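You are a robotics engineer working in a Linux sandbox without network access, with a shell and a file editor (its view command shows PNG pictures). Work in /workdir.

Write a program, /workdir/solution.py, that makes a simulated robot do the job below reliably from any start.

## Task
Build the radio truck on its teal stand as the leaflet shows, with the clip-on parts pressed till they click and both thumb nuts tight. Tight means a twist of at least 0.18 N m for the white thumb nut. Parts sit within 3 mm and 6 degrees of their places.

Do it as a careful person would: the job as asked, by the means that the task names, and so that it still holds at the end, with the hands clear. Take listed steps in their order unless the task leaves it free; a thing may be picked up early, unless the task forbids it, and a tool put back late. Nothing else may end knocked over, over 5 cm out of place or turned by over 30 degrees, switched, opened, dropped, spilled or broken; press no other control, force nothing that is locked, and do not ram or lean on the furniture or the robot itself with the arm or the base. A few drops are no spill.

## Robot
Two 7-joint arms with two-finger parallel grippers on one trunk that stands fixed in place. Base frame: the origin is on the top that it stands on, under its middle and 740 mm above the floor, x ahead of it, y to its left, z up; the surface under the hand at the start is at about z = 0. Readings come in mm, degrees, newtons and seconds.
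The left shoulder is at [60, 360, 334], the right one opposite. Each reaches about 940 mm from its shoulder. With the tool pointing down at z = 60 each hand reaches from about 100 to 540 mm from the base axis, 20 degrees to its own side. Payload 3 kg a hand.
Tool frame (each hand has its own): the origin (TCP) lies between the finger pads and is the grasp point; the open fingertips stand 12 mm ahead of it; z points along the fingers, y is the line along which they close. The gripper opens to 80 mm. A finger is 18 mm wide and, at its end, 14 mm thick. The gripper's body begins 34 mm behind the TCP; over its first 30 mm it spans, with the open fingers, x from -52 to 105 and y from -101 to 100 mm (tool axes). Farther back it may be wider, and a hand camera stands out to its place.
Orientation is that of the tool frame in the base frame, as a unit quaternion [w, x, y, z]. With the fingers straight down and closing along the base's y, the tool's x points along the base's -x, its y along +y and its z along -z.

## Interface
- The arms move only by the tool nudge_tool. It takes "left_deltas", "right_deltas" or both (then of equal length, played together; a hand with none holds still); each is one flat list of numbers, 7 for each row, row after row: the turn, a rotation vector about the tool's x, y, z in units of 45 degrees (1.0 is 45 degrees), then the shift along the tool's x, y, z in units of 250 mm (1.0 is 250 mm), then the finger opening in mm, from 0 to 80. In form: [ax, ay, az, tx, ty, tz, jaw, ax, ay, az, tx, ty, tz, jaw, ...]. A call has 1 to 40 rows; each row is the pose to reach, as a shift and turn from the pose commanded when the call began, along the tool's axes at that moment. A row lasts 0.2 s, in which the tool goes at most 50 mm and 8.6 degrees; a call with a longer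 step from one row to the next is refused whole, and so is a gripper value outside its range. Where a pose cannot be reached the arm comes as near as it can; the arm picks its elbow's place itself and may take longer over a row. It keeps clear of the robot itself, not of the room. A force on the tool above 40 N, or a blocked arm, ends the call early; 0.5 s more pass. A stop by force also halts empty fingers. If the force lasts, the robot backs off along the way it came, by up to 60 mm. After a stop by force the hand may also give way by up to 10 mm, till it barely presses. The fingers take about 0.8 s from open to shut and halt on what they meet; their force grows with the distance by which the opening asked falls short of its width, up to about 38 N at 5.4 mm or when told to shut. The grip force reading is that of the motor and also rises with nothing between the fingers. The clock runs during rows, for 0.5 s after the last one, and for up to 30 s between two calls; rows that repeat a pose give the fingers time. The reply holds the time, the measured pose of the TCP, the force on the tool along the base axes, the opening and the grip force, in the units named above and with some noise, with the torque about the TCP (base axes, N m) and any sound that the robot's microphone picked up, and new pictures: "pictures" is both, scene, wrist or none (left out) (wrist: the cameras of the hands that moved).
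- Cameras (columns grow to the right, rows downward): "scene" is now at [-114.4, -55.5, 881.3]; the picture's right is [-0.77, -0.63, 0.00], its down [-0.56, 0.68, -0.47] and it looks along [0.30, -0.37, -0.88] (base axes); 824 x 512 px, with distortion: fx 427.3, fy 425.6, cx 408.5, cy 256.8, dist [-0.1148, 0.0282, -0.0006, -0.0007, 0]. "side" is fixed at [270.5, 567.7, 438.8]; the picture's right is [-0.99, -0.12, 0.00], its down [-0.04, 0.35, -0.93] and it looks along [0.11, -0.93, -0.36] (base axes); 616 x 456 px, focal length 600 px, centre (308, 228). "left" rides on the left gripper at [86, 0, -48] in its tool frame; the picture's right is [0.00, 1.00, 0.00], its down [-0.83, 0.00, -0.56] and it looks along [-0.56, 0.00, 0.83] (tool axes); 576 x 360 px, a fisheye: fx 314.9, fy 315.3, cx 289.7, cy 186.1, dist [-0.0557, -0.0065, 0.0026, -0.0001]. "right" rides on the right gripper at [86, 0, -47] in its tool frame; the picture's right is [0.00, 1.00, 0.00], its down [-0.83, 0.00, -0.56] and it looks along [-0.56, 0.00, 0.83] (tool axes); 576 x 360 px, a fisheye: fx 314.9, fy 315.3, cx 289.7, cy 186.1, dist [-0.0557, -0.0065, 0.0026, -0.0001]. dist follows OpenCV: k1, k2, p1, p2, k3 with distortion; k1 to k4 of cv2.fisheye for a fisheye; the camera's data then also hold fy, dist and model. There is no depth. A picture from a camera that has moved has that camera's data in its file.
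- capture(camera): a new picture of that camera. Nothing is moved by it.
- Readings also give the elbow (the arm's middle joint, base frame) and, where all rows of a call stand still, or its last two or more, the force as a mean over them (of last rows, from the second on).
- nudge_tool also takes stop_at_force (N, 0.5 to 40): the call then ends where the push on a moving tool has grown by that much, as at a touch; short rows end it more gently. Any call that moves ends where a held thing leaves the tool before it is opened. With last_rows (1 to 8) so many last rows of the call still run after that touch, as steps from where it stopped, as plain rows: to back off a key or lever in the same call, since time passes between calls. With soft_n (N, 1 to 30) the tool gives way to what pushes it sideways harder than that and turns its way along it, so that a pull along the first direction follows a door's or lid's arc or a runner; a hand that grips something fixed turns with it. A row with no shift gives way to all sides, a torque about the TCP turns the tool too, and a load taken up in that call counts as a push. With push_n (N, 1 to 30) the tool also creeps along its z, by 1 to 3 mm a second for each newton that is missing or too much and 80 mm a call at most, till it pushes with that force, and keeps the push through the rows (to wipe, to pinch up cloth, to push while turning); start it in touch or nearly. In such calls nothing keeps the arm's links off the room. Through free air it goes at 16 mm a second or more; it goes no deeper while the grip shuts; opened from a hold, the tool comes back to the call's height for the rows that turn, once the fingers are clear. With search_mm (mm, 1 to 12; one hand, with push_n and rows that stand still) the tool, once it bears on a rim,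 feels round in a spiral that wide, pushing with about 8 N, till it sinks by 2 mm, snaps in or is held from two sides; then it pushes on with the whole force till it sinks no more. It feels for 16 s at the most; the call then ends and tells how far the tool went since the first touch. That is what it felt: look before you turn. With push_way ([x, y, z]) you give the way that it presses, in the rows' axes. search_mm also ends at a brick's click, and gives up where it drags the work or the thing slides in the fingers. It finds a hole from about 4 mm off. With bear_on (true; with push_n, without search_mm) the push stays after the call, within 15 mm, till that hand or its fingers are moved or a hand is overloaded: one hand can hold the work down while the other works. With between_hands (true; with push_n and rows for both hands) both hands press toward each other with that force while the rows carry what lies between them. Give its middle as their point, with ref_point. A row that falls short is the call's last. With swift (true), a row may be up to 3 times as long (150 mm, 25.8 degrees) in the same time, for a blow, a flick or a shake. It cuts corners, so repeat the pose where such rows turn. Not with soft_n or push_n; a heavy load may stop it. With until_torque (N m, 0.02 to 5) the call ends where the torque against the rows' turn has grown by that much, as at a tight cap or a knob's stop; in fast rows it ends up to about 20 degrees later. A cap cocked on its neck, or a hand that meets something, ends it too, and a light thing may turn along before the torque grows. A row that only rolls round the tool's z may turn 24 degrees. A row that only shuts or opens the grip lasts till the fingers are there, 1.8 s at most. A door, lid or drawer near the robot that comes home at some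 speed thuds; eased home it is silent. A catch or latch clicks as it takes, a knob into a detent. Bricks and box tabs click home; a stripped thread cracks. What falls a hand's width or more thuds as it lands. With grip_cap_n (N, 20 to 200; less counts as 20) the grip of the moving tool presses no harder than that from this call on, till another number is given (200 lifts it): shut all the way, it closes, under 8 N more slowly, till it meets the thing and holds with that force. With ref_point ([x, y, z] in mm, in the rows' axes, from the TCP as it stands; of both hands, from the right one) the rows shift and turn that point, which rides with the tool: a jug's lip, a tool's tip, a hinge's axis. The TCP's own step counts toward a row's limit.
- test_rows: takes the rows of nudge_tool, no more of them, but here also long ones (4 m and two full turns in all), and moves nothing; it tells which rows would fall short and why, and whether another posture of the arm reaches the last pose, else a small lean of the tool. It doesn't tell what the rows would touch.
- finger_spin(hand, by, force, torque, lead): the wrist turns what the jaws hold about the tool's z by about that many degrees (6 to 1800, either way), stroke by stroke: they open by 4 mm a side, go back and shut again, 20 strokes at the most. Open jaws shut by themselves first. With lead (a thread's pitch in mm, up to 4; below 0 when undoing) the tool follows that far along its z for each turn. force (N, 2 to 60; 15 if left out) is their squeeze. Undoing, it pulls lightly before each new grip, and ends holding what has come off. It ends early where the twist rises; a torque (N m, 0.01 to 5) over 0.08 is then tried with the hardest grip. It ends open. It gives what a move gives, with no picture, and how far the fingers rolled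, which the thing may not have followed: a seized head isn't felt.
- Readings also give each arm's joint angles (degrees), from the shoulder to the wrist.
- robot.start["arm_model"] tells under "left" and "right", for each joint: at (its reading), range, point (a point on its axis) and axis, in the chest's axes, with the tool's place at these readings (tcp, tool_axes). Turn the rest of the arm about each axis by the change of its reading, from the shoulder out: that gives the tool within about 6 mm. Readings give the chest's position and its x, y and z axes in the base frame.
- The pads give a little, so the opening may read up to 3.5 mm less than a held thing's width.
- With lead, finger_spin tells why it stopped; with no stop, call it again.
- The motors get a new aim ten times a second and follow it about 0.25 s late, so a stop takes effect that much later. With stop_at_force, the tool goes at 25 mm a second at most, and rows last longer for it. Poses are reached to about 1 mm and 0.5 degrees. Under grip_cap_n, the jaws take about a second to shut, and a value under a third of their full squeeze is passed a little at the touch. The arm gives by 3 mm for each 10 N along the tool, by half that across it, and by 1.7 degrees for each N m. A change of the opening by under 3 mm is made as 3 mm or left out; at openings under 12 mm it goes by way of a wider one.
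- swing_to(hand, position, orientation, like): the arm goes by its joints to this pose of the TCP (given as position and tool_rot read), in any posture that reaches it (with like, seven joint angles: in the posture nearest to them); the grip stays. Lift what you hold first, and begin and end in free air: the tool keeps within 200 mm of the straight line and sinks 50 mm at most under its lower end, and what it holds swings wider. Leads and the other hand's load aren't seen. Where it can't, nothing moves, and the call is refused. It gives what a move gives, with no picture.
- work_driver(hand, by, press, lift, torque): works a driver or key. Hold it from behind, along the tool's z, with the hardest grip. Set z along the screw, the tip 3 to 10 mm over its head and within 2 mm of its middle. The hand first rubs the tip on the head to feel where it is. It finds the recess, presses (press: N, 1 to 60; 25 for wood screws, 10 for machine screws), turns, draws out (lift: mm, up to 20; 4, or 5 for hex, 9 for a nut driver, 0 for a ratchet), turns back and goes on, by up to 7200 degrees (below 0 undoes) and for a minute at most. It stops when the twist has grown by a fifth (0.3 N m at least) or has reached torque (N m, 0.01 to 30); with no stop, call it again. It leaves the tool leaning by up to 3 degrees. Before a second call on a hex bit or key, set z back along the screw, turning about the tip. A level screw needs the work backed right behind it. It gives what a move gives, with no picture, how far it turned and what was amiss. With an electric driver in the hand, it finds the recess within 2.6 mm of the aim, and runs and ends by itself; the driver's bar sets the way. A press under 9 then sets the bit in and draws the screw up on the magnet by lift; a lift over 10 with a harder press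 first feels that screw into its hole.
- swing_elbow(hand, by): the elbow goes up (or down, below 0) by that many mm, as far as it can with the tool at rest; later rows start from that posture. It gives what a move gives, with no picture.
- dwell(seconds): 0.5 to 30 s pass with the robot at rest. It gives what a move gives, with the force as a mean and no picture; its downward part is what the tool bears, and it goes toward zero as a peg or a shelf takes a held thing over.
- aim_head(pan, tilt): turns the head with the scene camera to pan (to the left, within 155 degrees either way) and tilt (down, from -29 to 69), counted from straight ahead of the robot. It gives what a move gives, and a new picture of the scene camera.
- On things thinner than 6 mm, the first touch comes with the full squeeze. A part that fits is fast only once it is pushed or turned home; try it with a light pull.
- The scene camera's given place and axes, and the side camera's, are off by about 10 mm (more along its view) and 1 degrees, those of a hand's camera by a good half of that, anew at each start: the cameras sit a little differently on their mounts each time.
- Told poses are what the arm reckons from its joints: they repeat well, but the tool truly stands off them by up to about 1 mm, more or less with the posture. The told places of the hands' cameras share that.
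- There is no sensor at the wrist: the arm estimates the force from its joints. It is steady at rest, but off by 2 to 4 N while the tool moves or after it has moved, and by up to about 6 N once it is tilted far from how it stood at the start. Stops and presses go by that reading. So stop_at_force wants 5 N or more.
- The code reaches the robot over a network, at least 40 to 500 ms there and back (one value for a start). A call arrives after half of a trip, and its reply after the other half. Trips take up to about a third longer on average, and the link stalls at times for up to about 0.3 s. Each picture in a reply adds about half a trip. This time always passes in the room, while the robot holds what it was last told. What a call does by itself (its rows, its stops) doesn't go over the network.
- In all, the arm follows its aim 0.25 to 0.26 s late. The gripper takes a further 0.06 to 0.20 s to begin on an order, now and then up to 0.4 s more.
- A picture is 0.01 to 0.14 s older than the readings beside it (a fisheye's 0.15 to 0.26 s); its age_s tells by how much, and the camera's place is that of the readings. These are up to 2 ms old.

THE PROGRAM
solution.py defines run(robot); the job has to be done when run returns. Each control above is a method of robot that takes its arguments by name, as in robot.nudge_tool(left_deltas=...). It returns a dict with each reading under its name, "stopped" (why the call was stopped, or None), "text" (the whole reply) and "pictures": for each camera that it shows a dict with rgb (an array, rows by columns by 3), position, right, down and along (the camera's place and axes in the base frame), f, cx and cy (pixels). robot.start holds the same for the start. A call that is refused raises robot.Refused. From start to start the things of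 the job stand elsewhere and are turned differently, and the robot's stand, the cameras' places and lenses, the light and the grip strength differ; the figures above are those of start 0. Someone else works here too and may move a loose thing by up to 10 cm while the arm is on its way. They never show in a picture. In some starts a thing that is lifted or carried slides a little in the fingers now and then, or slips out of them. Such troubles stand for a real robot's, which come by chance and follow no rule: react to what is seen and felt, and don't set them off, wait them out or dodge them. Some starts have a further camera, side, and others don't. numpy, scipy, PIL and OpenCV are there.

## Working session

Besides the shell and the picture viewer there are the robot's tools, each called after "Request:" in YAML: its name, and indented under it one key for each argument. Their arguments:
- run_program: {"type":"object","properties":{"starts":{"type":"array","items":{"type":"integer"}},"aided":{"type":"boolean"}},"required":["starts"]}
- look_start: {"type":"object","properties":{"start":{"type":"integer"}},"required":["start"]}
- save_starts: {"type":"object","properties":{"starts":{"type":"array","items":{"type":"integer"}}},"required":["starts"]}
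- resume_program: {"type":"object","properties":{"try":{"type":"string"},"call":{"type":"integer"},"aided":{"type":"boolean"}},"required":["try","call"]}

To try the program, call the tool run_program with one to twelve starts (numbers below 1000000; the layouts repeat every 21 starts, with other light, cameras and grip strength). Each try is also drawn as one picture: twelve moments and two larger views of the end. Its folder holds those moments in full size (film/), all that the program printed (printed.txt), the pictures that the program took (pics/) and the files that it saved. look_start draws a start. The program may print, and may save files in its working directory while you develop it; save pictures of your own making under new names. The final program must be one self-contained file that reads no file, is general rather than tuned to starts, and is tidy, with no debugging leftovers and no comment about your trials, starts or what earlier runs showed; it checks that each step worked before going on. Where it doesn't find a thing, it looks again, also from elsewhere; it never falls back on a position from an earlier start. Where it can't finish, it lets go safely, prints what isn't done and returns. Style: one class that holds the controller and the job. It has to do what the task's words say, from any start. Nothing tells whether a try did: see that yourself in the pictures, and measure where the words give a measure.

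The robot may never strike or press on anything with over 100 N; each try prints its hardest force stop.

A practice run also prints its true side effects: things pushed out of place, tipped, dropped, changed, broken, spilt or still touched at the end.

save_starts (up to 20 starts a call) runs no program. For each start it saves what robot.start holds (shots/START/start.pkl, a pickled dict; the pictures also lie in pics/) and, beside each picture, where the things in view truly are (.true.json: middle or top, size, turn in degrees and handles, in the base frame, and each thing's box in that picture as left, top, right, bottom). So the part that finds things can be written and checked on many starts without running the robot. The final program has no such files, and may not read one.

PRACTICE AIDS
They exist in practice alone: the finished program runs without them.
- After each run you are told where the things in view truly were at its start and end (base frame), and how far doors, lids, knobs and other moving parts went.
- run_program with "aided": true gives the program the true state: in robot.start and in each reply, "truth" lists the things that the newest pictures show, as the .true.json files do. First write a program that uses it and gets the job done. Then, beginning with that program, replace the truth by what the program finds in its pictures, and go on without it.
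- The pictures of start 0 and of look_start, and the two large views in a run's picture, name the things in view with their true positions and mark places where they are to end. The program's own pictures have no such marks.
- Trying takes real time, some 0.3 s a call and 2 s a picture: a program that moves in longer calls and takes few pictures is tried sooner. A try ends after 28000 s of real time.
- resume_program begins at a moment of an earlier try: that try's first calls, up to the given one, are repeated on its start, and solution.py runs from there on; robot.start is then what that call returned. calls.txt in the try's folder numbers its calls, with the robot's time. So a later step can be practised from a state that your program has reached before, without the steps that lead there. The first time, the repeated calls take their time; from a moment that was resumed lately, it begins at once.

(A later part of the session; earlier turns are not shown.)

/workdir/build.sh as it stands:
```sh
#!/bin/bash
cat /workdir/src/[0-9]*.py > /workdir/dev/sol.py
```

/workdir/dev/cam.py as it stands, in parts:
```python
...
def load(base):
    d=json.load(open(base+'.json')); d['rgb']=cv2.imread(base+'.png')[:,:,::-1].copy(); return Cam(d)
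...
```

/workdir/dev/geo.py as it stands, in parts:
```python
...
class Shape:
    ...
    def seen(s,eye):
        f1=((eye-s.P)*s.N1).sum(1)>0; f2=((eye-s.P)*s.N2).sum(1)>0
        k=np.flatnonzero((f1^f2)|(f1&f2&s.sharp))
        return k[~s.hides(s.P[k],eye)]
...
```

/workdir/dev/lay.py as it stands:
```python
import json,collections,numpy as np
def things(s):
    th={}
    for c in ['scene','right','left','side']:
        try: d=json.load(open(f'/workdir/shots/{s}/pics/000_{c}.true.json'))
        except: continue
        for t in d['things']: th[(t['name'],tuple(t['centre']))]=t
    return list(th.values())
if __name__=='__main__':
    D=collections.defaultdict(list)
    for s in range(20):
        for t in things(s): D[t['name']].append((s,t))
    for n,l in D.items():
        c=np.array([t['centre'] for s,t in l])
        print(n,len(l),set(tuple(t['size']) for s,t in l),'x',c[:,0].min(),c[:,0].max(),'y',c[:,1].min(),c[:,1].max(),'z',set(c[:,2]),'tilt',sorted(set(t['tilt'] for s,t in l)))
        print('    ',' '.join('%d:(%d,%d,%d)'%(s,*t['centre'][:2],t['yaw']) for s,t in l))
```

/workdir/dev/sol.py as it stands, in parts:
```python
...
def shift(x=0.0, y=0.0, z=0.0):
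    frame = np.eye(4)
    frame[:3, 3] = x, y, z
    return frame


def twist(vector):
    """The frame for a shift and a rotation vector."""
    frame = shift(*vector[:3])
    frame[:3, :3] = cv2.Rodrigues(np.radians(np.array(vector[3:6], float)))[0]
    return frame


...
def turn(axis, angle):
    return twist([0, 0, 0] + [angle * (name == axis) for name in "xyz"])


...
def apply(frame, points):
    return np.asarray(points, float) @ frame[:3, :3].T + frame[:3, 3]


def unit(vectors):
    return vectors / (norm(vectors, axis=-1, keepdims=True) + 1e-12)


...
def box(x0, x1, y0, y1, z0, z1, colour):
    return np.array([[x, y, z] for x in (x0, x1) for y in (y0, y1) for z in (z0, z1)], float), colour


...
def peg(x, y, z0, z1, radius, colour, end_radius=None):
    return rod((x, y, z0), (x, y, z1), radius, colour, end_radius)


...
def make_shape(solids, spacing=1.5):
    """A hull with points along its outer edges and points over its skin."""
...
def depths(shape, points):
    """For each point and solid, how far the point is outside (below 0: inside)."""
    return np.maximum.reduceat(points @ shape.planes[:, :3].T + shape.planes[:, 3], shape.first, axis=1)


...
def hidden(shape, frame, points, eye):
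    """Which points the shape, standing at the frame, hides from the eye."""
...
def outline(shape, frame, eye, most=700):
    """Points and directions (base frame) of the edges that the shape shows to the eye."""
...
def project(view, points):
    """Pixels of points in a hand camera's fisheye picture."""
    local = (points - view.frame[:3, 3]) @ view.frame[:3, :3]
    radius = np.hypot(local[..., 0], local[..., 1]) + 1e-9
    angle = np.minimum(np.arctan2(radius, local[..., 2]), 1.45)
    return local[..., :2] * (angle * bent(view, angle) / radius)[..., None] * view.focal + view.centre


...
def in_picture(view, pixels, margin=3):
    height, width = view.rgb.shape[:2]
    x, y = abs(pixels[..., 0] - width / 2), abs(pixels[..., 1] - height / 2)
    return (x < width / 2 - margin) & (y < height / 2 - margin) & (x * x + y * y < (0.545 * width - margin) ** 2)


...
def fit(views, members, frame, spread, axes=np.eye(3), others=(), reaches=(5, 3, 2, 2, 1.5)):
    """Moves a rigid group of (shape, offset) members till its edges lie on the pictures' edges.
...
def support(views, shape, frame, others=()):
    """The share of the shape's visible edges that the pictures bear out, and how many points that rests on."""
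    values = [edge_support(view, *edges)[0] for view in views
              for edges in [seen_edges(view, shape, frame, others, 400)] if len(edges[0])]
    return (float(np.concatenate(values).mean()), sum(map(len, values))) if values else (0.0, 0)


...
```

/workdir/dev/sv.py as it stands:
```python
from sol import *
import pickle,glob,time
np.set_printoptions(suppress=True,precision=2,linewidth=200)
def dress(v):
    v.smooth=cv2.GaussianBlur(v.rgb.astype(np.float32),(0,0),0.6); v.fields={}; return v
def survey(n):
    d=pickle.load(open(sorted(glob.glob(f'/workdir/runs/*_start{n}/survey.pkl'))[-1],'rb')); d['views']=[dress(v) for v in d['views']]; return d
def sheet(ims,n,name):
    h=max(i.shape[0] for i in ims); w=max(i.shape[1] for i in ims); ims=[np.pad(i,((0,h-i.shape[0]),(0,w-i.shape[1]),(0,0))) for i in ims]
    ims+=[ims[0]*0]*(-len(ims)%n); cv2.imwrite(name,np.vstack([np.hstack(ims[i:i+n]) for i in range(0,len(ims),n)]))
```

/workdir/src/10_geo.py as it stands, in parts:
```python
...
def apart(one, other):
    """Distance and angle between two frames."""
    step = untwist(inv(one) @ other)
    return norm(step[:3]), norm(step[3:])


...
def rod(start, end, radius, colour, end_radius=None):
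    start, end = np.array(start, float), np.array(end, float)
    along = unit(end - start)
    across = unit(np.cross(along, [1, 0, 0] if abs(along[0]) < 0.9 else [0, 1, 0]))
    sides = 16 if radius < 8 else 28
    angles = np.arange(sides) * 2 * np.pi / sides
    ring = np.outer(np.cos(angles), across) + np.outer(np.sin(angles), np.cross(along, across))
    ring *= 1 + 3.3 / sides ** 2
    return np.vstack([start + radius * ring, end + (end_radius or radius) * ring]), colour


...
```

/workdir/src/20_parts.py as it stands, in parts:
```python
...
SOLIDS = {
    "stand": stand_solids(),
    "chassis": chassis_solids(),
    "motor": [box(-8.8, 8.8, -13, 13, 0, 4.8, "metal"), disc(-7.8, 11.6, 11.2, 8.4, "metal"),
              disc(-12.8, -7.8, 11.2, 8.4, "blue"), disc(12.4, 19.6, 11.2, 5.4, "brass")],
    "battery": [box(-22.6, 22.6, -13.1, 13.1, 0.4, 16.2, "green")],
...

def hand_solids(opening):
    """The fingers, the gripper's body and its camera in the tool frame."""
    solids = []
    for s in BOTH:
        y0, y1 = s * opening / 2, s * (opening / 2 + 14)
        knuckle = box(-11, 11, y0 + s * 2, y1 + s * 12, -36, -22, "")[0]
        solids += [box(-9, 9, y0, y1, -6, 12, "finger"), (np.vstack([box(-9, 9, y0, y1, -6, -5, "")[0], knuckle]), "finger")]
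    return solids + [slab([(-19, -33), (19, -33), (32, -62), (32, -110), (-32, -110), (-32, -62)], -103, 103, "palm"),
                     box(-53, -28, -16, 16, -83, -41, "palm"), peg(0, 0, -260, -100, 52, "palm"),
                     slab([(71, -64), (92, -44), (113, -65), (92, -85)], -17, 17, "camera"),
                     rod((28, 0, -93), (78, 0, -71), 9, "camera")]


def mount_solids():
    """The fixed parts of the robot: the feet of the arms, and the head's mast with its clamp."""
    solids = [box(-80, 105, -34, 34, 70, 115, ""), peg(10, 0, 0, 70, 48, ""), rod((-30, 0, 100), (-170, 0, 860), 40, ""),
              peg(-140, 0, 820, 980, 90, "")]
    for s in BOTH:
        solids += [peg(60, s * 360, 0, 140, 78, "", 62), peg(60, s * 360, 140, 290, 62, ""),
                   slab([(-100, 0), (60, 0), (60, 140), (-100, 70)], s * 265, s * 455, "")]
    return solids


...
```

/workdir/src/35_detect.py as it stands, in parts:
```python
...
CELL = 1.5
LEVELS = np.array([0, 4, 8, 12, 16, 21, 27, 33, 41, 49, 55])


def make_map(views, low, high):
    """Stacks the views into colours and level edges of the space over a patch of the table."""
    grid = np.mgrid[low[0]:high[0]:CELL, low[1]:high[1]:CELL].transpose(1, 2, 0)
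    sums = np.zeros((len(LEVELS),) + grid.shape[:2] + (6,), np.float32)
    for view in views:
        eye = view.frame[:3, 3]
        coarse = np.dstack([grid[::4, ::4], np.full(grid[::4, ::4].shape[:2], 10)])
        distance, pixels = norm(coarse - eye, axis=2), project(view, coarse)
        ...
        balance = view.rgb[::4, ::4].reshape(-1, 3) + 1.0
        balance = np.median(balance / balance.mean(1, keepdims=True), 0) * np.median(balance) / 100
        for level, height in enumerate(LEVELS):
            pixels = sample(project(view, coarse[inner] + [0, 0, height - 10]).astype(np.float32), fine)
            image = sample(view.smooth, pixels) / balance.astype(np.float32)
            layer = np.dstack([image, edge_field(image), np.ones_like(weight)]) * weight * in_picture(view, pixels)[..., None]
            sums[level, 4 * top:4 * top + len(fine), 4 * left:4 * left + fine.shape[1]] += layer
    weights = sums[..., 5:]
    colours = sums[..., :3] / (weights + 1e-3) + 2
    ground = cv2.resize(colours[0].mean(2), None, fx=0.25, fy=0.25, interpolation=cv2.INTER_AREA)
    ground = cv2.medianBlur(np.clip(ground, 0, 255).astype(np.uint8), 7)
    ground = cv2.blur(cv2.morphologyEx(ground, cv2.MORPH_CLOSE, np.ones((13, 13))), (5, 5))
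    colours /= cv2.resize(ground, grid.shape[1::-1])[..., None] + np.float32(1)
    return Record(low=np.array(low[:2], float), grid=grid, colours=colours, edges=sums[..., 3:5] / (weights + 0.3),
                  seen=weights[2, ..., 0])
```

View /workdir/m1.png

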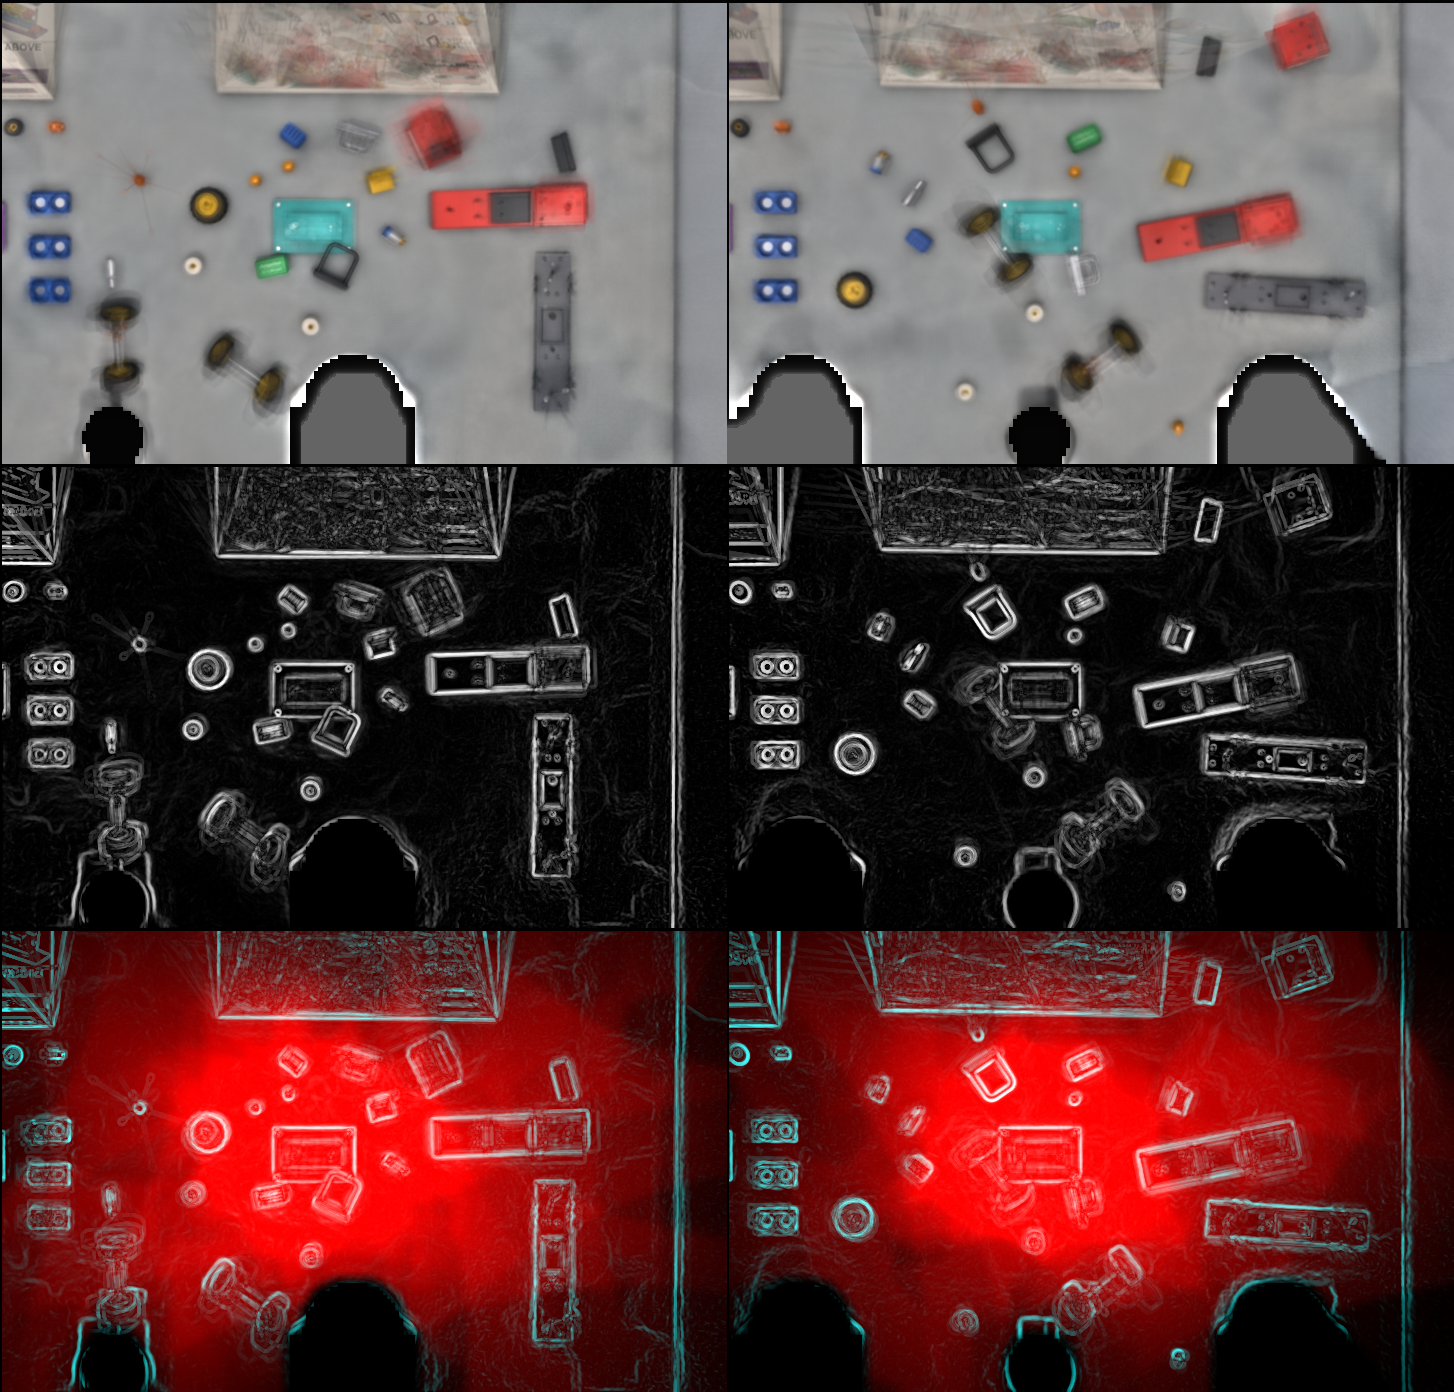

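```bash
cd /workdir; python3 - <<'E'
s=open('src/35_detect.py').read()
s=s.replace("colours = sums[..., :3] / (weights + 1e-3) + 2","colours = (sums[..., :3] + 1) / (weights + 0.01) + 2")
s+='''

def resting_poses(shape, symmetries):
    """The frames in which the shape rests on a table, with its middle over the origin; upright comes first."""
    low, high = shape.corners.min(0), shape.corners.max(0)
    points = np.mgrid[tuple(slice(a + 0.5, b, max(1.0, (b - a) / 24)) for a, b in zip(low, high))].reshape(3, -1).T
    shape.centre = points[depths(shape, points).min(1) < 0].mean(0)
    planes = np.unique(ConvexHull(shape.corners).equations.round(4) + 0.0, axis=0)
    heights = -(planes[:, :3] @ shape.centre + planes[:, 3])
    feet = shape.centre + planes[:, :3] * heights[:, None]
    stable = (feet @ planes[:, :3].T + planes[:, 3]).max(1) < 0.02
    downs = []
    for down in sorted(planes[stable, :3], key=lambda way: round(way[2], 2) + abs(way[1]) / 10):
        if all((symmetries[:, :3, :3] @ down @ known).max() < 0.96 for known in downs):
            downs.append(down)
    poses = []
    for down in downs:
        axis = np.cross(down, [0, 0, -1]) if abs(down[2]) < 0.9999 else np.array([0, 1, 0])
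        pose = twist(np.r_[0, 0, 0, unit(axis) * np.degrees(np.arccos(np.clip(-down[2], -1, 1)))])
        poses.append(shift(*-apply(pose, shape.middle)[:2], -apply(pose, shape.corners)[:, 2].min()) @ pose)
    return poses


def make_template(shape, pose, dice):
    """Level edges (place, angle of the normal) and coloured spots that a resting shape shows from above."""
    eyes = [np.array([x, y, 300.0]) for x, y in ((0, 0), (150, 40), (-40, 150), (-150, -40), (40, -150))]
    points, tangents = map(np.vstack, zip(*(outline(shape, pose, eye) for eye in eyes)))
    level = np.flatnonzero((abs(tangents[:, 2]) < 0.6) & (points[:, 2] < LEVELS[-1] + 4))
    level = dice.choice(level, 110)
    spots = apply(pose, shape.skin)
    shown = sum(~hidden(shape, pose, spots, eye) for eye in eyes)
    spots = spots[dice.choice(np.flatnonzero((shown >= 4) & (spots[:, 2] < LEVELS[-1] + 4)), 50)]
    inside = depths(shape, apply(inv(pose), spots)) - 0.01 * np.arange(len(shape.colours))
    colours = shape.colours[np.where(inside < 0.05, np.arange(len(shape.colours)), inside - 100 * inside - 50).argmax(1)]
    return Record(pose=pose, edges=points[level], angles=np.degrees(np.arctan2(tangents[level, 0], -tangents[level, 1])),
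                  spots=spots, colours=colours)
'''
s=s.replace("""    inside = depths(shape, apply(inv(pose), spots)) - 0.01 * np.arange(len(shape.colours))
    colours = shape.colours[np.where(inside < 0.05, np.arange(len(shape.colours)), inside - 100 * inside - 50).argmax(1)]
""","""    colours = shape.colours[depths(shape, apply(inv(pose), spots)).argmin(1)]
""")
open('src/35_detect.py','w').write(s)
s=open('src/20_parts.py').read()
s=s.replace('''def hand_solids''','''def spins(axis, count):
    return np.array([turn(axis, 360 * index / count) for index in range(count)])


def flipped(frames, flip):
    return np.concatenate([frames, frames @ flip])


SYMMETRIES = dict.fromkeys(SOLIDS, spins("z", 1))
SYMMETRIES.update(dict.fromkeys(("battery", "receiver", "roll bar"), spins("z", 2)))
SYMMETRIES.update(dict.fromkeys(("spare wheel", "nut", "exhaust", "aerial", "beacon"), spins("z", 24)))
SYMMETRIES.update({"geared axle": spins("y", 24), "plain axle": flipped(spins("y", 24), turn("z", 180))})


def hand_solids''')
s=s.replace('peg(10, 0, 0, 70, 48, ""),','peg(10, 0, 0, 70, 48, ""), box(0, 85, -27, 27, 0, 12, ""),\n             ')
open('src/20_parts.py','w').write(s)
E
./build.sh; cat >> dev/sv.py <<'E'
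from lay import things
NAMES={'truck chassis':'chassis','truck battery':'battery','truck body':'body','truck motor':'motor','radio receiver':'receiver','truck bumper':'bumper','white thumb nut':'nut','truck seat':'seat','truck aerial':'aerial','exhaust stack':'exhaust'}
def true_frames(n,SH):
    out=[]
    for t in things(n%21):
        k=NAMES.get(t['name'],t['name']); T=turn('z',t['yaw'])
        if t['tilt']>45: T=T@(turn('z',180)@turn('y',-90) if k=='bull bar' else turn('y',t['tilt']))
        T[:3,3]=np.array(t['centre'])-T[:3,:3]@SH[k].middle
        if t['tilt'] in(0,90,97): T[2,3]-=apply(T,SH[k].corners)[:,2].min()
        out.append((k,T))
    return out
E
cat > dev/t_c.py <<'E'
from sv import *
import collections
SH={k:make_shape(v) for k,v in SOLIDS.items()}
t=time.time(); dice=np.random.default_rng(0)
for k in SH:
    P=resting_poses(SH[k],SYMMETRIES[k]); print(k,SH[k].centre.round(),[tuple(float(x) for x in p[2,:3].round(2)) for p in P])
print(time.time()-t)
D=collections.defaultdict(list)
for n in (0,2,3,4,5,6,7,13,16):
    d=survey(n); x,y=d['stand'][0][:2,3]
    M=make_map(d['views'],(-30,y-620),(x+340,y+470))
    pickle.dump(M,open(f'/tmp/map{n}.pkl','wb'))
    for k,T in true_frames(n,SH):
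        c=apply(T,SH[k].middle); tp=make_template(SH[k],shift(-c[0],-c[1])@T,dice); P=tp.spots+[c[0],c[1],0]
        i=((P[:,:2]-M.low)/CELL).round().astype(int); l=abs(P[:,2:]-LEVELS).argmin(1); i=np.minimum(i,np.array(M.seen.shape)-1)
        for col,v in zip(tp.colours,M.colours[l,i[:,0],i[:,1]]): D[(str(col),k)].append(v)
for key in sorted(D):
    v=np.log(np.array(D[key])); f=np.c_[v[:,0]-v[:,1],v[:,2]-v[:,1],np.log(np.exp(v).mean(1))]
    if len(f)>15: print(key,len(f),np.percentile(f,[15,50,85],axis=0).T.round(2).tolist())
E
cd dev; python3 t_c.py
```

```text
stand [-1. -0. 12.] [(0.0, 0.0, 1.0), (0.0, 0.79, -0.61), (0.0, -0.79, -0.61), (0.0, 0.44, -0.9), (0.0, -0.44, -0.9), (-0.0, 0.0, -1.0)]
chassis [-4. -1.  6.] [(0.0, 0.0, 1.0), (1.0, 0.0, 0.0), (-1.0, 0.0, 0.0), (0.0, 1.0, 0.0), (0.0, -1.0, 0.0), (0.91, 0.0, -0.4), (-0.91, 0.0, -0.4), (-0.0, 0.0, -1.0)]
motor [0. 1. 9.] [(0.0, 0.0, 1.0), (1.0, 0.0, -0.06), (-1.0, 0.0, -0.06), (0.0, -1.0, 0.0), (0.0, 1.0, -0.01), (0.33, 0.0, -0.94), (-0.33, 0.0, -0.94)]
battery [-0. -0.  8.] [(0.0, 0.0, 1.0), (1.0, 0.0, 0.0), (0.0, 1.0, 0.0), (-0.0, 0.0, -1.0)]
receiver [ 0. -0.  8.] [(0.0, 0.0, 1.0), (1.0, 0.0, 0.0), (0.0, 1.0, 0.0), (-0.0, 0.0, -1.0)]
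geared axle [-0. -1. -0.] [(0.11, 0.0, 0.99), (0.0, 1.0, 0.0), (0.0, -1.0, 0.0)]
plain axle [-0. -2. -0.] [(0.11, 0.0, 0.99), (0.0, 1.0, 0.0)]
bumper [-5. -1.  6.] [(0.0, 0.0, 1.0), (1.0, 0.0, 0.0), (-1.0, 0.0, 0.0), (-0.17, 0.99, 0.0), (-0.17, -0.99, 0.0), (-0.04, 0.0, -1.0)]
bull bar [ 7. -1.  7.] [(0.0, 0.0, 1.0), (1.0, 0.0, 0.0), (-1.0, 0.0, 0.0), (0.17, 0.99, 0.0), (0.17, -0.99, 0.0), (0.84, 0.0, -0.55), (-0.2, 0.0, -0.98)]
body [24. -1. 15.] [(0.0, 0.0, 1.0), (-1.0, 0.0, 0.0), (0.0, 1.0, 0.0), (0.0, -1.0, 0.0), (0.12, 0.0, -0.99)]
spare wheel [-0. -0.  9.] [(0.0, 0.0, 1.0), (0.99, 0.11, 0.0), (-0.0, 0.0, -1.0)]
nut [-0. -0.  7.] [(0.0, 0.0, 1.0), (0.99, 0.11, 0.0), (-0.0, 0.0, -1.0)]
roll bar [ 0. -1. 15.] [(0.0, 0.0, 1.0), (0.99, 0.0, -0.11), (0.0, 1.0, -0.03)]
seat [-3. -0. 11.] [(-0.01, 0.0, 1.0), (1.0, 0.0, 0.06), (-1.0, 0.0, 0.0), (0.0, 1.0, 0.0), (0.0, -1.0, 0.0), (-0.68, 0.0, -0.73)]
exhaust [ 0.  0. 17.] [(0.0, 0.0, 1.0), (0.98, 0.2, 0.0), (-0.0, 0.0, -1.0)]
aerial [-0. -0. 16.] [(0.0, 0.0, 1.0), (0.98, 0.2, 0.0), (-0.0, 0.0, -1.0)]
cab [-2. -1. 24.] [(0.0, 0.0, 1.0), (1.0, 0.0, 0.0), (0.0, 1.0, 0.0), (0.0, -1.0, 0.0), (-0.91, 0.0, -0.41), (0.11, 0.0, -0.99)]
beacon [-0. -0.  7.] [(0.0, 0.0, 1.0), (0.98, 0.2, 0.0), (-0.0, 0.0, -1.0)]
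0.18584728240966797
('black', 'bumper') 450 [[0.0, 0.02, 0.04], [-0.0, 0.01, 0.03], [-0.96, -0.8, -0.65]]
('black', 'geared axle') 377 [[-0.0, 0.02, 0.06], [-0.06, -0.01, 0.02], [-1.34, -1.05, -0.65]]
('black', 'plain axle') 403 [[-0.0, 0.02, 0.05], [-0.04, -0.0, 0.01], [-1.23, -1.01, -0.53]]
('black', 'roll bar') 450 [[-0.01, 0.01, 0.02], [-0.0, 0.01, 0.03], [-0.97, -0.79, -0.42]]
('black', 'spare wheel') 275 [[0.0, 0.02, 0.15], [-0.39, -0.02, 0.01], [-1.16, -0.97, -0.51]]
('blue', 'motor') 59 [[-0.32, -0.2, -0.08], [0.18, 0.36, 0.45], [-0.45, -0.35, -0.21]]
('blue', 'receiver') 398 [[-0.42, -0.32, -0.22], [0.36, 0.5, 0.54], [-0.44, -0.33, -0.21]]
('brass', 'motor') 87 [[0.08, 0.17, 0.25], [-0.56, -0.34, -0.11], [-0.54, -0.39, -0.2]]
('brass', 'nut') 118 [[0.11, 0.15, 0.19], [-0.47, -0.29, -0.2], [-0.4, -0.02, 0.22]]
('green', 'battery') 450 [[-0.77, -0.64, -0.39], [-0.53, -0.45, -0.31], [-0.48, -0.35, -0.1]]
('grey', 'chassis') 427 [[-0.02, -0.0, 0.01], [0.03, 0.04, 0.06], [-0.64, -0.44, -0.28]]
('hole', 'nut') 80 [[0.14, 0.18, 0.25], [-0.56, -0.39, -0.26], [-0.67, -0.22, -0.01]]
('hole', 'receiver') 52 [[-0.43, -0.35, -0.31], [0.49, 0.52, 0.55], [-0.56, -0.46, -0.37]]
('metal', 'bull bar') 450 [[-0.02, 0.0, 0.01], [0.01, 0.02, 0.03], [-0.14, 0.09, 0.31]]
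('metal', 'chassis') 18 [[-0.01, -0.01, 0.01], [0.01, 0.04, 0.06], [-0.56, -0.49, -0.19]]
('metal', 'exhaust') 450 [[-0.01, -0.0, 0.01], [0.0, 0.02, 0.03], [-0.29, -0.13, 0.13]]
('metal', 'geared axle') 29 [[0.01, 0.02, 0.1], [-0.08, -0.01, 0.0], [-0.19, -0.01, 0.17]]
('metal', 'motor') 304 [[-0.02, 0.01, 0.03], [-0.01, 0.01, 0.03], [-0.32, -0.13, 0.12]]
('metal', 'plain axle') 31 [[0.0, 0.02, 0.06], [-0.1, -0.01, 0.0], [-0.09, 0.05, 0.26]]
('orange', 'aerial') 450 [[0.26, 0.45, 0.65], [-0.73, -0.35, -0.15], [-0.5, -0.4, -0.28]]
('orange', 'geared axle') 22 [[0.47, 0.53, 0.63], [-0.58, -0.43, -0.33], [-0.72, -0.57, -0.42]]
('red', 'body') 432 [[0.71, 1.0, 1.15], [-0.1, -0.08, -0.04], [-0.38, -0.23, -0.08]]
('white', 'nut') 702 [[0.03, 0.04, 0.06], [-0.08, -0.05, -0.04], [-0.0, 0.27, 0.38]]
('yellow', 'geared axle') 22 [[0.13, 0.18, 0.25], [-0.97, -0.59, -0.36], [-0.81, -0.63, -0.43]]
('yellow', 'plain axle') 16 [[0.13, 0.19, 0.22], [-0.85, -0.54, -0.41], [-1.18, -0.64, -0.35]]
('yellow', 'seat') 450 [[0.18, 0.25, 0.28], [-1.37, -1.01, -0.61], [-0.28, -0.14, -0.01]]
('yellow', 'spare wheel') 167 [[0.23, 0.26, 0.27], [-1.34, -1.14, -0.89], [-0.3, -0.11, -0.02]]
```

```bash
cd /workdir; python3 - <<'E'
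s=open('src/10_geo.py').read()
s=s.replace("angles = np.arange(sides) * 2 * np.pi / sides","angles = (np.arange(sides) + 0.5) * 2 * np.pi / sides")
open('src/10_geo.py','w').write(s)
s=open('src/20_parts.py').read()
s=s.replace('''SYMMETRIES.update(dict.fromkeys(("spare wheel", "nut", "exhaust", "aerial", "beacon"), spins("z", 24)))''','''SYMMETRIES.update(dict.fromkeys(("exhaust", "aerial", "beacon"), spins("z", 24)))
SYMMETRIES.update({kind: flipped(spins("z", 24), shift(z=height) @ turn("y", 180))
                   for kind, height in (("spare wheel", 17.9), ("nut", 13.6))})''')
open('src/20_parts.py','w').write(s)
s=open('src/35_detect.py').read()
s=s.replace('''    low, high = shape.corners.min(0), shape.corners.max(0)
    points = np.mgrid[tuple(slice(a + 0.5, b, max(1.0, (b - a) / 24)) for a, b in zip(low, high))].reshape(3, -1).T
    shape.centre = points[depths(shape, points).min(1) < 0].mean(0)
''','''    points = shape.middle + np.mgrid[-11:12, -11:12, -11:12].reshape(3, -1).T * np.ptp(shape.corners, axis=0) / 23
    shape.centre = points[depths(shape, points).min(1) < 0].mean(0)
''')
s=s.replace("            downs.append(down)","            downs.append(unit(down * (abs(down) > 0.03)))")
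s=s.replace('''LEVELS = np.array([0, 4, 8, 12, 16, 21, 27, 33, 41, 49, 55])
''','''LEVELS = np.array([0, 4, 8, 12, 16, 21, 27, 33, 41, 49, 55])
BINS = 12
# Logarithms of red over green, blue over green and brightness over the table's, then how far each may stray.
PAINTS = {"black": (0.02, 0, -1.0, 0.12, 0.15, 0.45), "grey": (0, 0.04, -0.45, 0.1, 0.1, 0.35),
          "metal": (0, 0.02, 0, 0.1, 0.1, 0.5), "white": (0.04, -0.05, 0.3, 0.1, 0.1, 0.35),
          "red": (1.0, -0.08, -0.25, 0.45, 0.25, 0.7), "green": (-0.6, -0.45, -0.35, 0.35, 0.3, 0.7),
          "blue": (-0.3, 0.45, -0.35, 0.25, 0.3, 0.7), "yellow": (0.23, -1.0, -0.3, 0.17, 0.6, 0.8),
          "orange": (0.6, -0.65, -0.4, 0.3, 0.45, 0.7), "amber": (0.5, -1.0, -0.2, 0.25, 0.55, 0.7),
          "brass": (0.17, -0.35, -0.3, 0.14, 0.3, 0.6)}
''')
s=s.replace('''    return Record(low=np.array(low[:2], float), grid=grid, colours=colours, edges=sums[..., 3:5] / (weights + 0.3),
                  seen=weights[2, ..., 0])
''','''    return Record(low=np.array(low[:2], float), grid=grid, colours=colours, edges=sums[..., 3:5] / (weights + 0.3),
                  seen=weights[2, ..., 0])


def evidence(chart):
    """Per level, how well each cell bears out an edge of each direction and each paint (0 to 100), with a rim round it."""
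    angles = 2 * np.pi * np.arange(BINS) / BINS
    stack = np.zeros((len(LEVELS), BINS + len(PAINTS)) + tuple(np.add(chart.seen.shape, 2 * RIM)), np.int8)
    for layers, colours, edges in zip(stack[..., RIM:-RIM, RIM:-RIM], chart.colours, chart.edges):
        edges = cv2.GaussianBlur(edges, (0, 0), 0.7)
        for layer, angle in zip(layers, angles):
            layer[:] = 100 * (edges[..., 1] * np.sin(angle) - edges[..., 0] * np.cos(angle))
        features = np.log(np.dstack([colours[..., 0] / colours[..., 1], colours[..., 2] / colours[..., 1], colours.mean(2)]))
        for layer, paint in zip(layers[BINS:], np.array(list(PAINTS.values()), np.float32)):
            layer[:] = 100 / (1 + (((features - paint[:3]) / paint[3:]) ** 2).sum(2) ** 2)
    return stack


def offsets(stack, points, layers):
    """Places in the flattened stack of points given from the chart's corner."""
    cells = (points[:, :2] / CELL).round().astype(int) + RIM
    return np.array([abs(points[:, 2:] - LEVELS).argmin(1), layers, *cells.T]).T @ stack.strides


def scan(stack, cells, template, turns):
    """For each cell, a template's best score over the given turns, and that turn."""
    scores, flat = [], stack.ravel()
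    for angle in turns:
        frame = turn("z", angle)
        bins = ((template.angles + angle) * BINS / 180).round().astype(int) % BINS
        edges, spots = offsets(stack, apply(frame, template.edges), bins), offsets(stack, apply(frame, template.spots), template.paints)
        scores.append(flat[cells + edges[:, None]].mean(0) + 0.4 * flat[cells + spots[:, None]].mean(0))
    return np.max(scores, 0) / 100, np.array(turns)[np.argmax(scores, 0)]


def proposals(chart, stack, busy, shape, count):
    """The best scoring frames of a shape, over its resting poses, among the busy cells of the chart."""
    cells, places, found = np.argwhere(busy) @ stack.strides[2:], chart.grid[busy], []
    for template in shape.templates:
        alike = (shape.symmetries[:, 2, :3] @ template.pose[2, :3] * template.pose[2, 2] > 0.999) if False else None
        scores, turns = scan(stack, cells, template, template.turns)
        for _ in range(count):
            best = scores.argmax()
            frame = shift(*places[best]) @ turn("z", turns[best]) @ template.pose
            found.append((scores[best] - 0.03 * (template is not shape.templates[0]), frame, template))
            scores[norm(places - places[best], axis=1) < max(8, 0.3 * shape.radius)] = -1
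    return sorted(found, key=lambda each: -each[0])[:count]
''')
s=s.replace("        alike = (shape.symmetries[:, 2, :3] @ template.pose[2, :3] * template.pose[2, 2] > 0.999) if False else None\n","")
s=s.replace("BINS = 12\n","BINS, RIM = 12, 90\n")
a=s.index('def make_template')
s=s[:a]+'''def make_template(shape, pose, dice):
    """The level edges and painted spots that a resting shape shows from above, and the turns that tell it apart."""
    eyes = [np.array([x, y, 300.0]) for x, y in ((0, 0), (150, 40), (-40, 150), (-150, -40), (40, -150))]
    points, tangents = map(np.vstack, zip(*(outline(shape, pose, eye) for eye in eyes)))
    level = dice.choice(np.flatnonzero((abs(tangents[:, 2]) < 0.6) & (points[:, 2] < LEVELS[-1] + 4)), 110)
    spots, colours = apply(pose, shape.skin), shape.colours[depths(shape, shape.skin).argmin(1)]
    shown = sum(~hidden(shape, pose, spots, eye) for eye in eyes)
    shown = dice.choice(np.flatnonzero((shown >= 3) & (spots[:, 2] < LEVELS[-1] + 4) & (colours != "hole")), 50)
    alike = (shape.symmetries[:, :3, :3] @ pose[2, :3] @ pose[2, :3] > 0.999).sum()
    span = norm(points[:, :2], axis=1).max()
    return Record(pose=pose, edges=points[level], angles=np.degrees(np.arctan2(tangents[level, 0], -tangents[level, 1])),
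                  spots=spots[shown], paints=np.array([BINS + list(PAINTS).index(colour) for colour in colours[shown]]),
                  turns=np.arange(0, 360 / alike, min(15, 190 / span)))


def make_kit():
    """The shape of each kind of part, with its symmetries and a template for each resting pose."""
    kit, dice = {}, np.random.default_rng(0)
    for kind, solids in SOLIDS.items():
        shape = kit[kind] = make_shape(solids)
        shape.symmetries = SYMMETRIES[kind]
        poses = [pose for pose in resting_poses(shape, shape.symmetries) if apply(pose, shape.centre)[2] < 45]
        shape.templates = [make_template(shape, pose, dice) for pose in poses if kind != "stand"]
    return kit


def best_views(views, point, count):
    """The nearest views that have the point well inside their picture and in plain sight."""
    shown = [view for view in views if in_picture(view, project(view, point), 12)
             and not any(hidden(*blocker, point[None], view.frame[:3, 3])[0] for blocker in view.blockers)]
    return sorted(shown, key=lambda view: norm(view.frame[:3, 3] - point))[:count]
'''
open('src/35_detect.py','w').write(s)
E
./build.sh; cat > dev/t_d.py <<'E'
from sv import *
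import sys
t=time.time(); K=make_kit(); print('kit',time.time()-t,{k:[len(t.turns) for t in s.templates] for k,s in K.items()})
for n in map(int,sys.argv[1:]):
    d=survey(n); M=pickle.load(open(f'/tmp/map{n}.pkl','rb')); TF=true_frames(n,K); St=d['stand'][0]
    t=time.time(); S=evidence(M); t1=time.time()-t
    e=norm(M.edges[1:6],axis=3).max(0); busy=cv2.dilate((cv2.blur(e,(5,5))>0.25).astype(np.uint8),np.ones((15,15)))>0
    g=M.grid-St[:2,3]; busy&=(g[...,1]<360)&(g[...,1]>-540)&((g[...,0]<195)|(abs(g[...,1]+10)>215))&(M.seen>0.1); busy[1::2]=0; busy[:,1::2]=0
    print(n,'busy',busy.sum(),t1)
    for k,sh in K.items():
        if k=='stand': continue
        t=time.time(); P=proposals(M,S,busy,sh,5); t2=time.time()-t; out=[]
        for sc,T,tp in P:
            c=apply(T,sh.middle); vs=best_views(d['views'],c,6); near=norm(c[:2]-St[:2,3])<75+sh.radius
            T=fit(vs,[(sh,np.eye(4))],T,(3,3,3,5,5,4) if near else (3,3,.7,.5,.5,4),others=[(K['stand'],St)],reaches=(4,3,2)); su=support(vs,sh,T,[(K['stand'],St)])[0]
            c=apply(T,sh.middle); tr=[min((apart(T@s,Tt) for s in sh.symmetries),key=lambda a:a[0]+a[1]) for kk,Tt in TF if kk==k]
            tr=min(tr) if tr else None; who=min(TF,key=lambda a:norm(apply(a[1],K[a[0]].middle)-c))
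            out.append('%.2f/%.2f p%d %s'%(sc,su,[x is tp for x in sh.templates].index(True),('OK' if tr[0]<3 and tr[1]<9 else who[0][:5]) if tr else tuple(int(v) for v in c[:2])))
        print('  %-11s %.1f %.1f'%(k,t2,time.time()-t-t2),' | '.join(out))
E
cd dev; python3 t_d.py 4 7
```

```text
kit 2.9737021923065186 {'stand': [], 'chassis': [229, 232, 232], 'motor': [36, 38, 38, 37, 37, 25, 25, 39, 39, 36], 'battery': [25, 29, 46, 25], 'receiver': [19, 34, 26, 19], 'geared axle': [112], 'plain axle': [56], 'bumper': [60, 56, 56, 34, 34, 60], 'bull bar': [60, 65, 65, 48, 48, 65], 'body': [224, 219, 219, 225], 'spare wheel': [3, 26], 'nut': [2, 14], 'roll bar': [27, 76, 60, 27], 'seat': [42, 46, 45, 41, 41, 51], 'exhaust': [1, 42, 1], 'aerial': [1, 88], 'cab': [84, 71, 83, 83, 88, 89, 88], 'beacon': [1, 24, 1]}
4 busy 23147 1.7518947124481201
  chassis     11.9 0.7 0.68/0.35 p0 OK | 0.50/0.10 p0 chass | 0.47/0.15 p0 chass | 0.42/0.07 p2 chass | 0.41/0.09 p1 chass
  motor       5.5 0.2 0.51/0.22 p8 bull  | 0.51/0.45 p0 OK | 0.49/0.15 p3 bull  | 0.49/0.13 p0 seat | 0.49/0.28 p3 motor
  battery     0.9 0.2 0.70/0.53 p0 OK | 0.66/0.52 p3 batte | 0.54/0.21 p3 batte | 0.50/0.28 p2 batte | 0.48/0.19 p2 batte
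  receiver    0.7 0.2 0.70/0.51 p0 OK | 0.63/0.45 p3 recei | 0.57/0.25 p0 recei | 0.54/0.15 p1 recei | 0.52/0.30 p0 recei
  geared axle 1.3 0.9 0.69/0.52 p0 OK | 0.66/0.49 p0 plain | 0.34/0.07 p0 plain | 0.32/0.23 p0 exhau | 0.30/0.28 p0 geare
  plain axle  1.0 0.6 0.62/0.51 p0 geare | 0.62/0.53 p0 OK | 0.33/0.05 p0 plain | 0.30/0.22 p0 plain | 0.30/0.25 p0 exhau
  bumper      3.9 0.3 0.67/0.41 p5 bumpe | 0.63/0.41 p0 OK | 0.50/0.24 p5 bumpe | 0.48/0.19 p1 bumpe | 0.47/0.24 p0 bumpe
  bull bar    5.8 0.4 0.71/0.26 p1 OK | 0.57/0.13 p0 exhau | 0.57/0.19 p5 bull  | 0.56/0.10 p0 exhau | 0.55/0.16 p1 bull 
  body        14.9 0.4 0.83/0.64 p0 OK | 0.72/0.56 p3 body | 0.54/0.38 p3 body | 0.45/0.33 p3 body | 0.40/0.29 p3 bumpe
  spare wheel 0.4 0.4 0.75/0.58 p0 OK | 0.61/0.34 p1 plain | 0.53/0.27 p0 spare | 0.53/0.31 p1 geare | 0.53/0.32 p1 geare
  nut         0.2 0.2 0.85/0.72 p0 OK | 0.81/0.61 p0 OK | 0.57/0.22 p1 nut | 0.57/0.22 p1 bumpe | 0.56/0.15 p1 nut
  roll bar    2.3 0.3 0.46/0.48 p1 roll  | 0.45/0.13 p0 bumpe | 0.40/0.14 p1 spare | 0.40/0.08 p3 plain | 0.37/0.03 p0 bumpe
  seat        3.3 0.3 0.73/0.46 p0 OK | 0.59/0.29 p1 seat | 0.56/0.22 p4 seat | 0.52/0.20 p5 seat | 0.50/0.23 p0 seat
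  exhaust     0.5 0.2 0.64/0.20 p1 OK | 0.53/0.11 p1 chass | 0.53/0.15 p1 exhau | 0.51/0.09 p1 chass | 0.51/0.19 p1 geare
  aerial      1.1 0.2 0.51/0.17 p0 recei | 0.47/0.67 p0 OK | 0.46/0.13 p0 spare | 0.34/0.17 p1 body | 0.32/0.26 p1 body
  cab         8.1 0.3 0.69/0.57 p0 (455, -482) | 0.62/0.34 p6 (453, -483) | 0.57/0.28 p6 (468, -476) | 0.55/0.17 p4 (354, -670) | 0.54/0.27 p6 (354, -673)
  beacon      0.4 0.2 0.72/0.60 p0 (414, -262) | 0.66/0.57 p0 (393, -212) | 0.60/0.56 p2 (414, -262) | 0.54/0.48 p2 (392, -213) | 0.52/0.31 p1 (416, -261)
7 busy 23774 1.6898622512817383
  chassis     9.7 0.6 0.65/0.34 p0 OK | 0.51/0.08 p0 chass | 0.51/0.12 p0 chass | 0.45/0.09 p0 chass | 0.43/0.08 p1 chass
  motor       3.3 0.2 0.57/0.12 p1 bull  | 0.55/0.14 p8 bull  | 0.55/0.18 p3 bull  | 0.55/0.26 p8 bull  | 0.54/0.17 p7 bull 
  battery     0.8 0.2 0.81/0.55 p0 OK | 0.78/0.55 p3 batte | 0.54/0.21 p0 batte | 0.50/0.12 p3 batte | 0.50/0.22 p0 batte
  receiver    0.7 0.3 0.74/0.58 p0 OK | 0.71/0.55 p3 recei | 0.63/0.29 p0 recei | 0.57/0.34 p1 recei | 0.49/0.22 p0 recei
  geared axle 1.8 0.6 0.63/0.50 p0 plain | 0.60/0.47 p0 OK | 0.32/0.07 p0 geare | 0.31/0.08 p0 geare | 0.30/0.24 p0 nut
  plain axle  0.7 0.5 0.63/0.53 p0 OK | 0.62/0.48 p0 geare | 0.28/0.11 p0 geare | 0.28/0.20 p0 geare | 0.28/0.05 p0 geare
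  bumper      3.4 0.3 0.55/0.39 p5 bumpe | 0.53/0.34 p0 OK | 0.51/0.18 p5 roll  | 0.48/0.31 p0 roll  | 0.48/0.21 p5 body
  bull bar    5.9 0.3 0.78/0.33 p1 OK | 0.56/0.10 p2 bull  | 0.55/0.10 p0 bull  | 0.54/0.13 p1 bull  | 0.54/0.20 p5 bull 
  body        15.2 0.5 0.85/0.63 p0 OK | 0.70/0.53 p3 body | 0.49/0.37 p3 body | 0.44/0.30 p3 body | 0.40/0.26 p3 body
  spare wheel 0.4 0.5 0.75/0.68 p0 OK | 0.62/0.29 p1 geare | 0.56/0.28 p1 plain | 0.56/0.28 p1 geare | 0.51/0.30 p1 plain
  nut         0.2 0.3 0.81/0.69 p0 OK | 0.80/0.68 p0 OK | 0.55/0.13 p1 nut | 0.52/0.14 p1 nut | 0.49/0.16 p1 motor
  roll bar    2.5 0.4 0.73/0.68 p1 OK | 0.38/0.08 p0 chass | 0.38/0.08 p0 chass | 0.37/0.10 p0 bumpe | 0.37/0.22 p1 spare
  seat        3.4 0.3 0.77/0.53 p0 OK | 0.59/0.38 p1 seat | 0.56/0.28 p5 seat | 0.53/0.24 p4 seat | 0.50/0.14 p0 spare
  exhaust     0.5 0.2 0.55/0.19 p1 exhau | 0.55/0.18 p1 roll  | 0.54/0.13 p1 roll  | 0.53/0.14 p1 exhau | 0.52/0.11 p1 chass
  aerial      0.9 0.2 0.50/0.21 p0 batte | 0.48/0.17 p0 geare | 0.42/0.46 p0 OK | 0.35/0.22 p1 body | 0.32/0.23 p1 body
  cab         7.2 0.3 0.67/0.55 p0 (597, -390) | 0.62/0.30 p6 (594, -384) | 0.55/0.18 p4 (597, -389) | 0.55/0.23 p3 (591, -380) | 0.54/0.20 p1 (591, -386)
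  beacon      0.4 0.2 0.70/0.73 p0 (407, -52) | 0.61/0.63 p0 (23, -207) | 0.58/0.64 p2 (407, -51) | 0.55/0.37 p1 (408, -53) | 0.46/0.53 p0 (504, 93)
```

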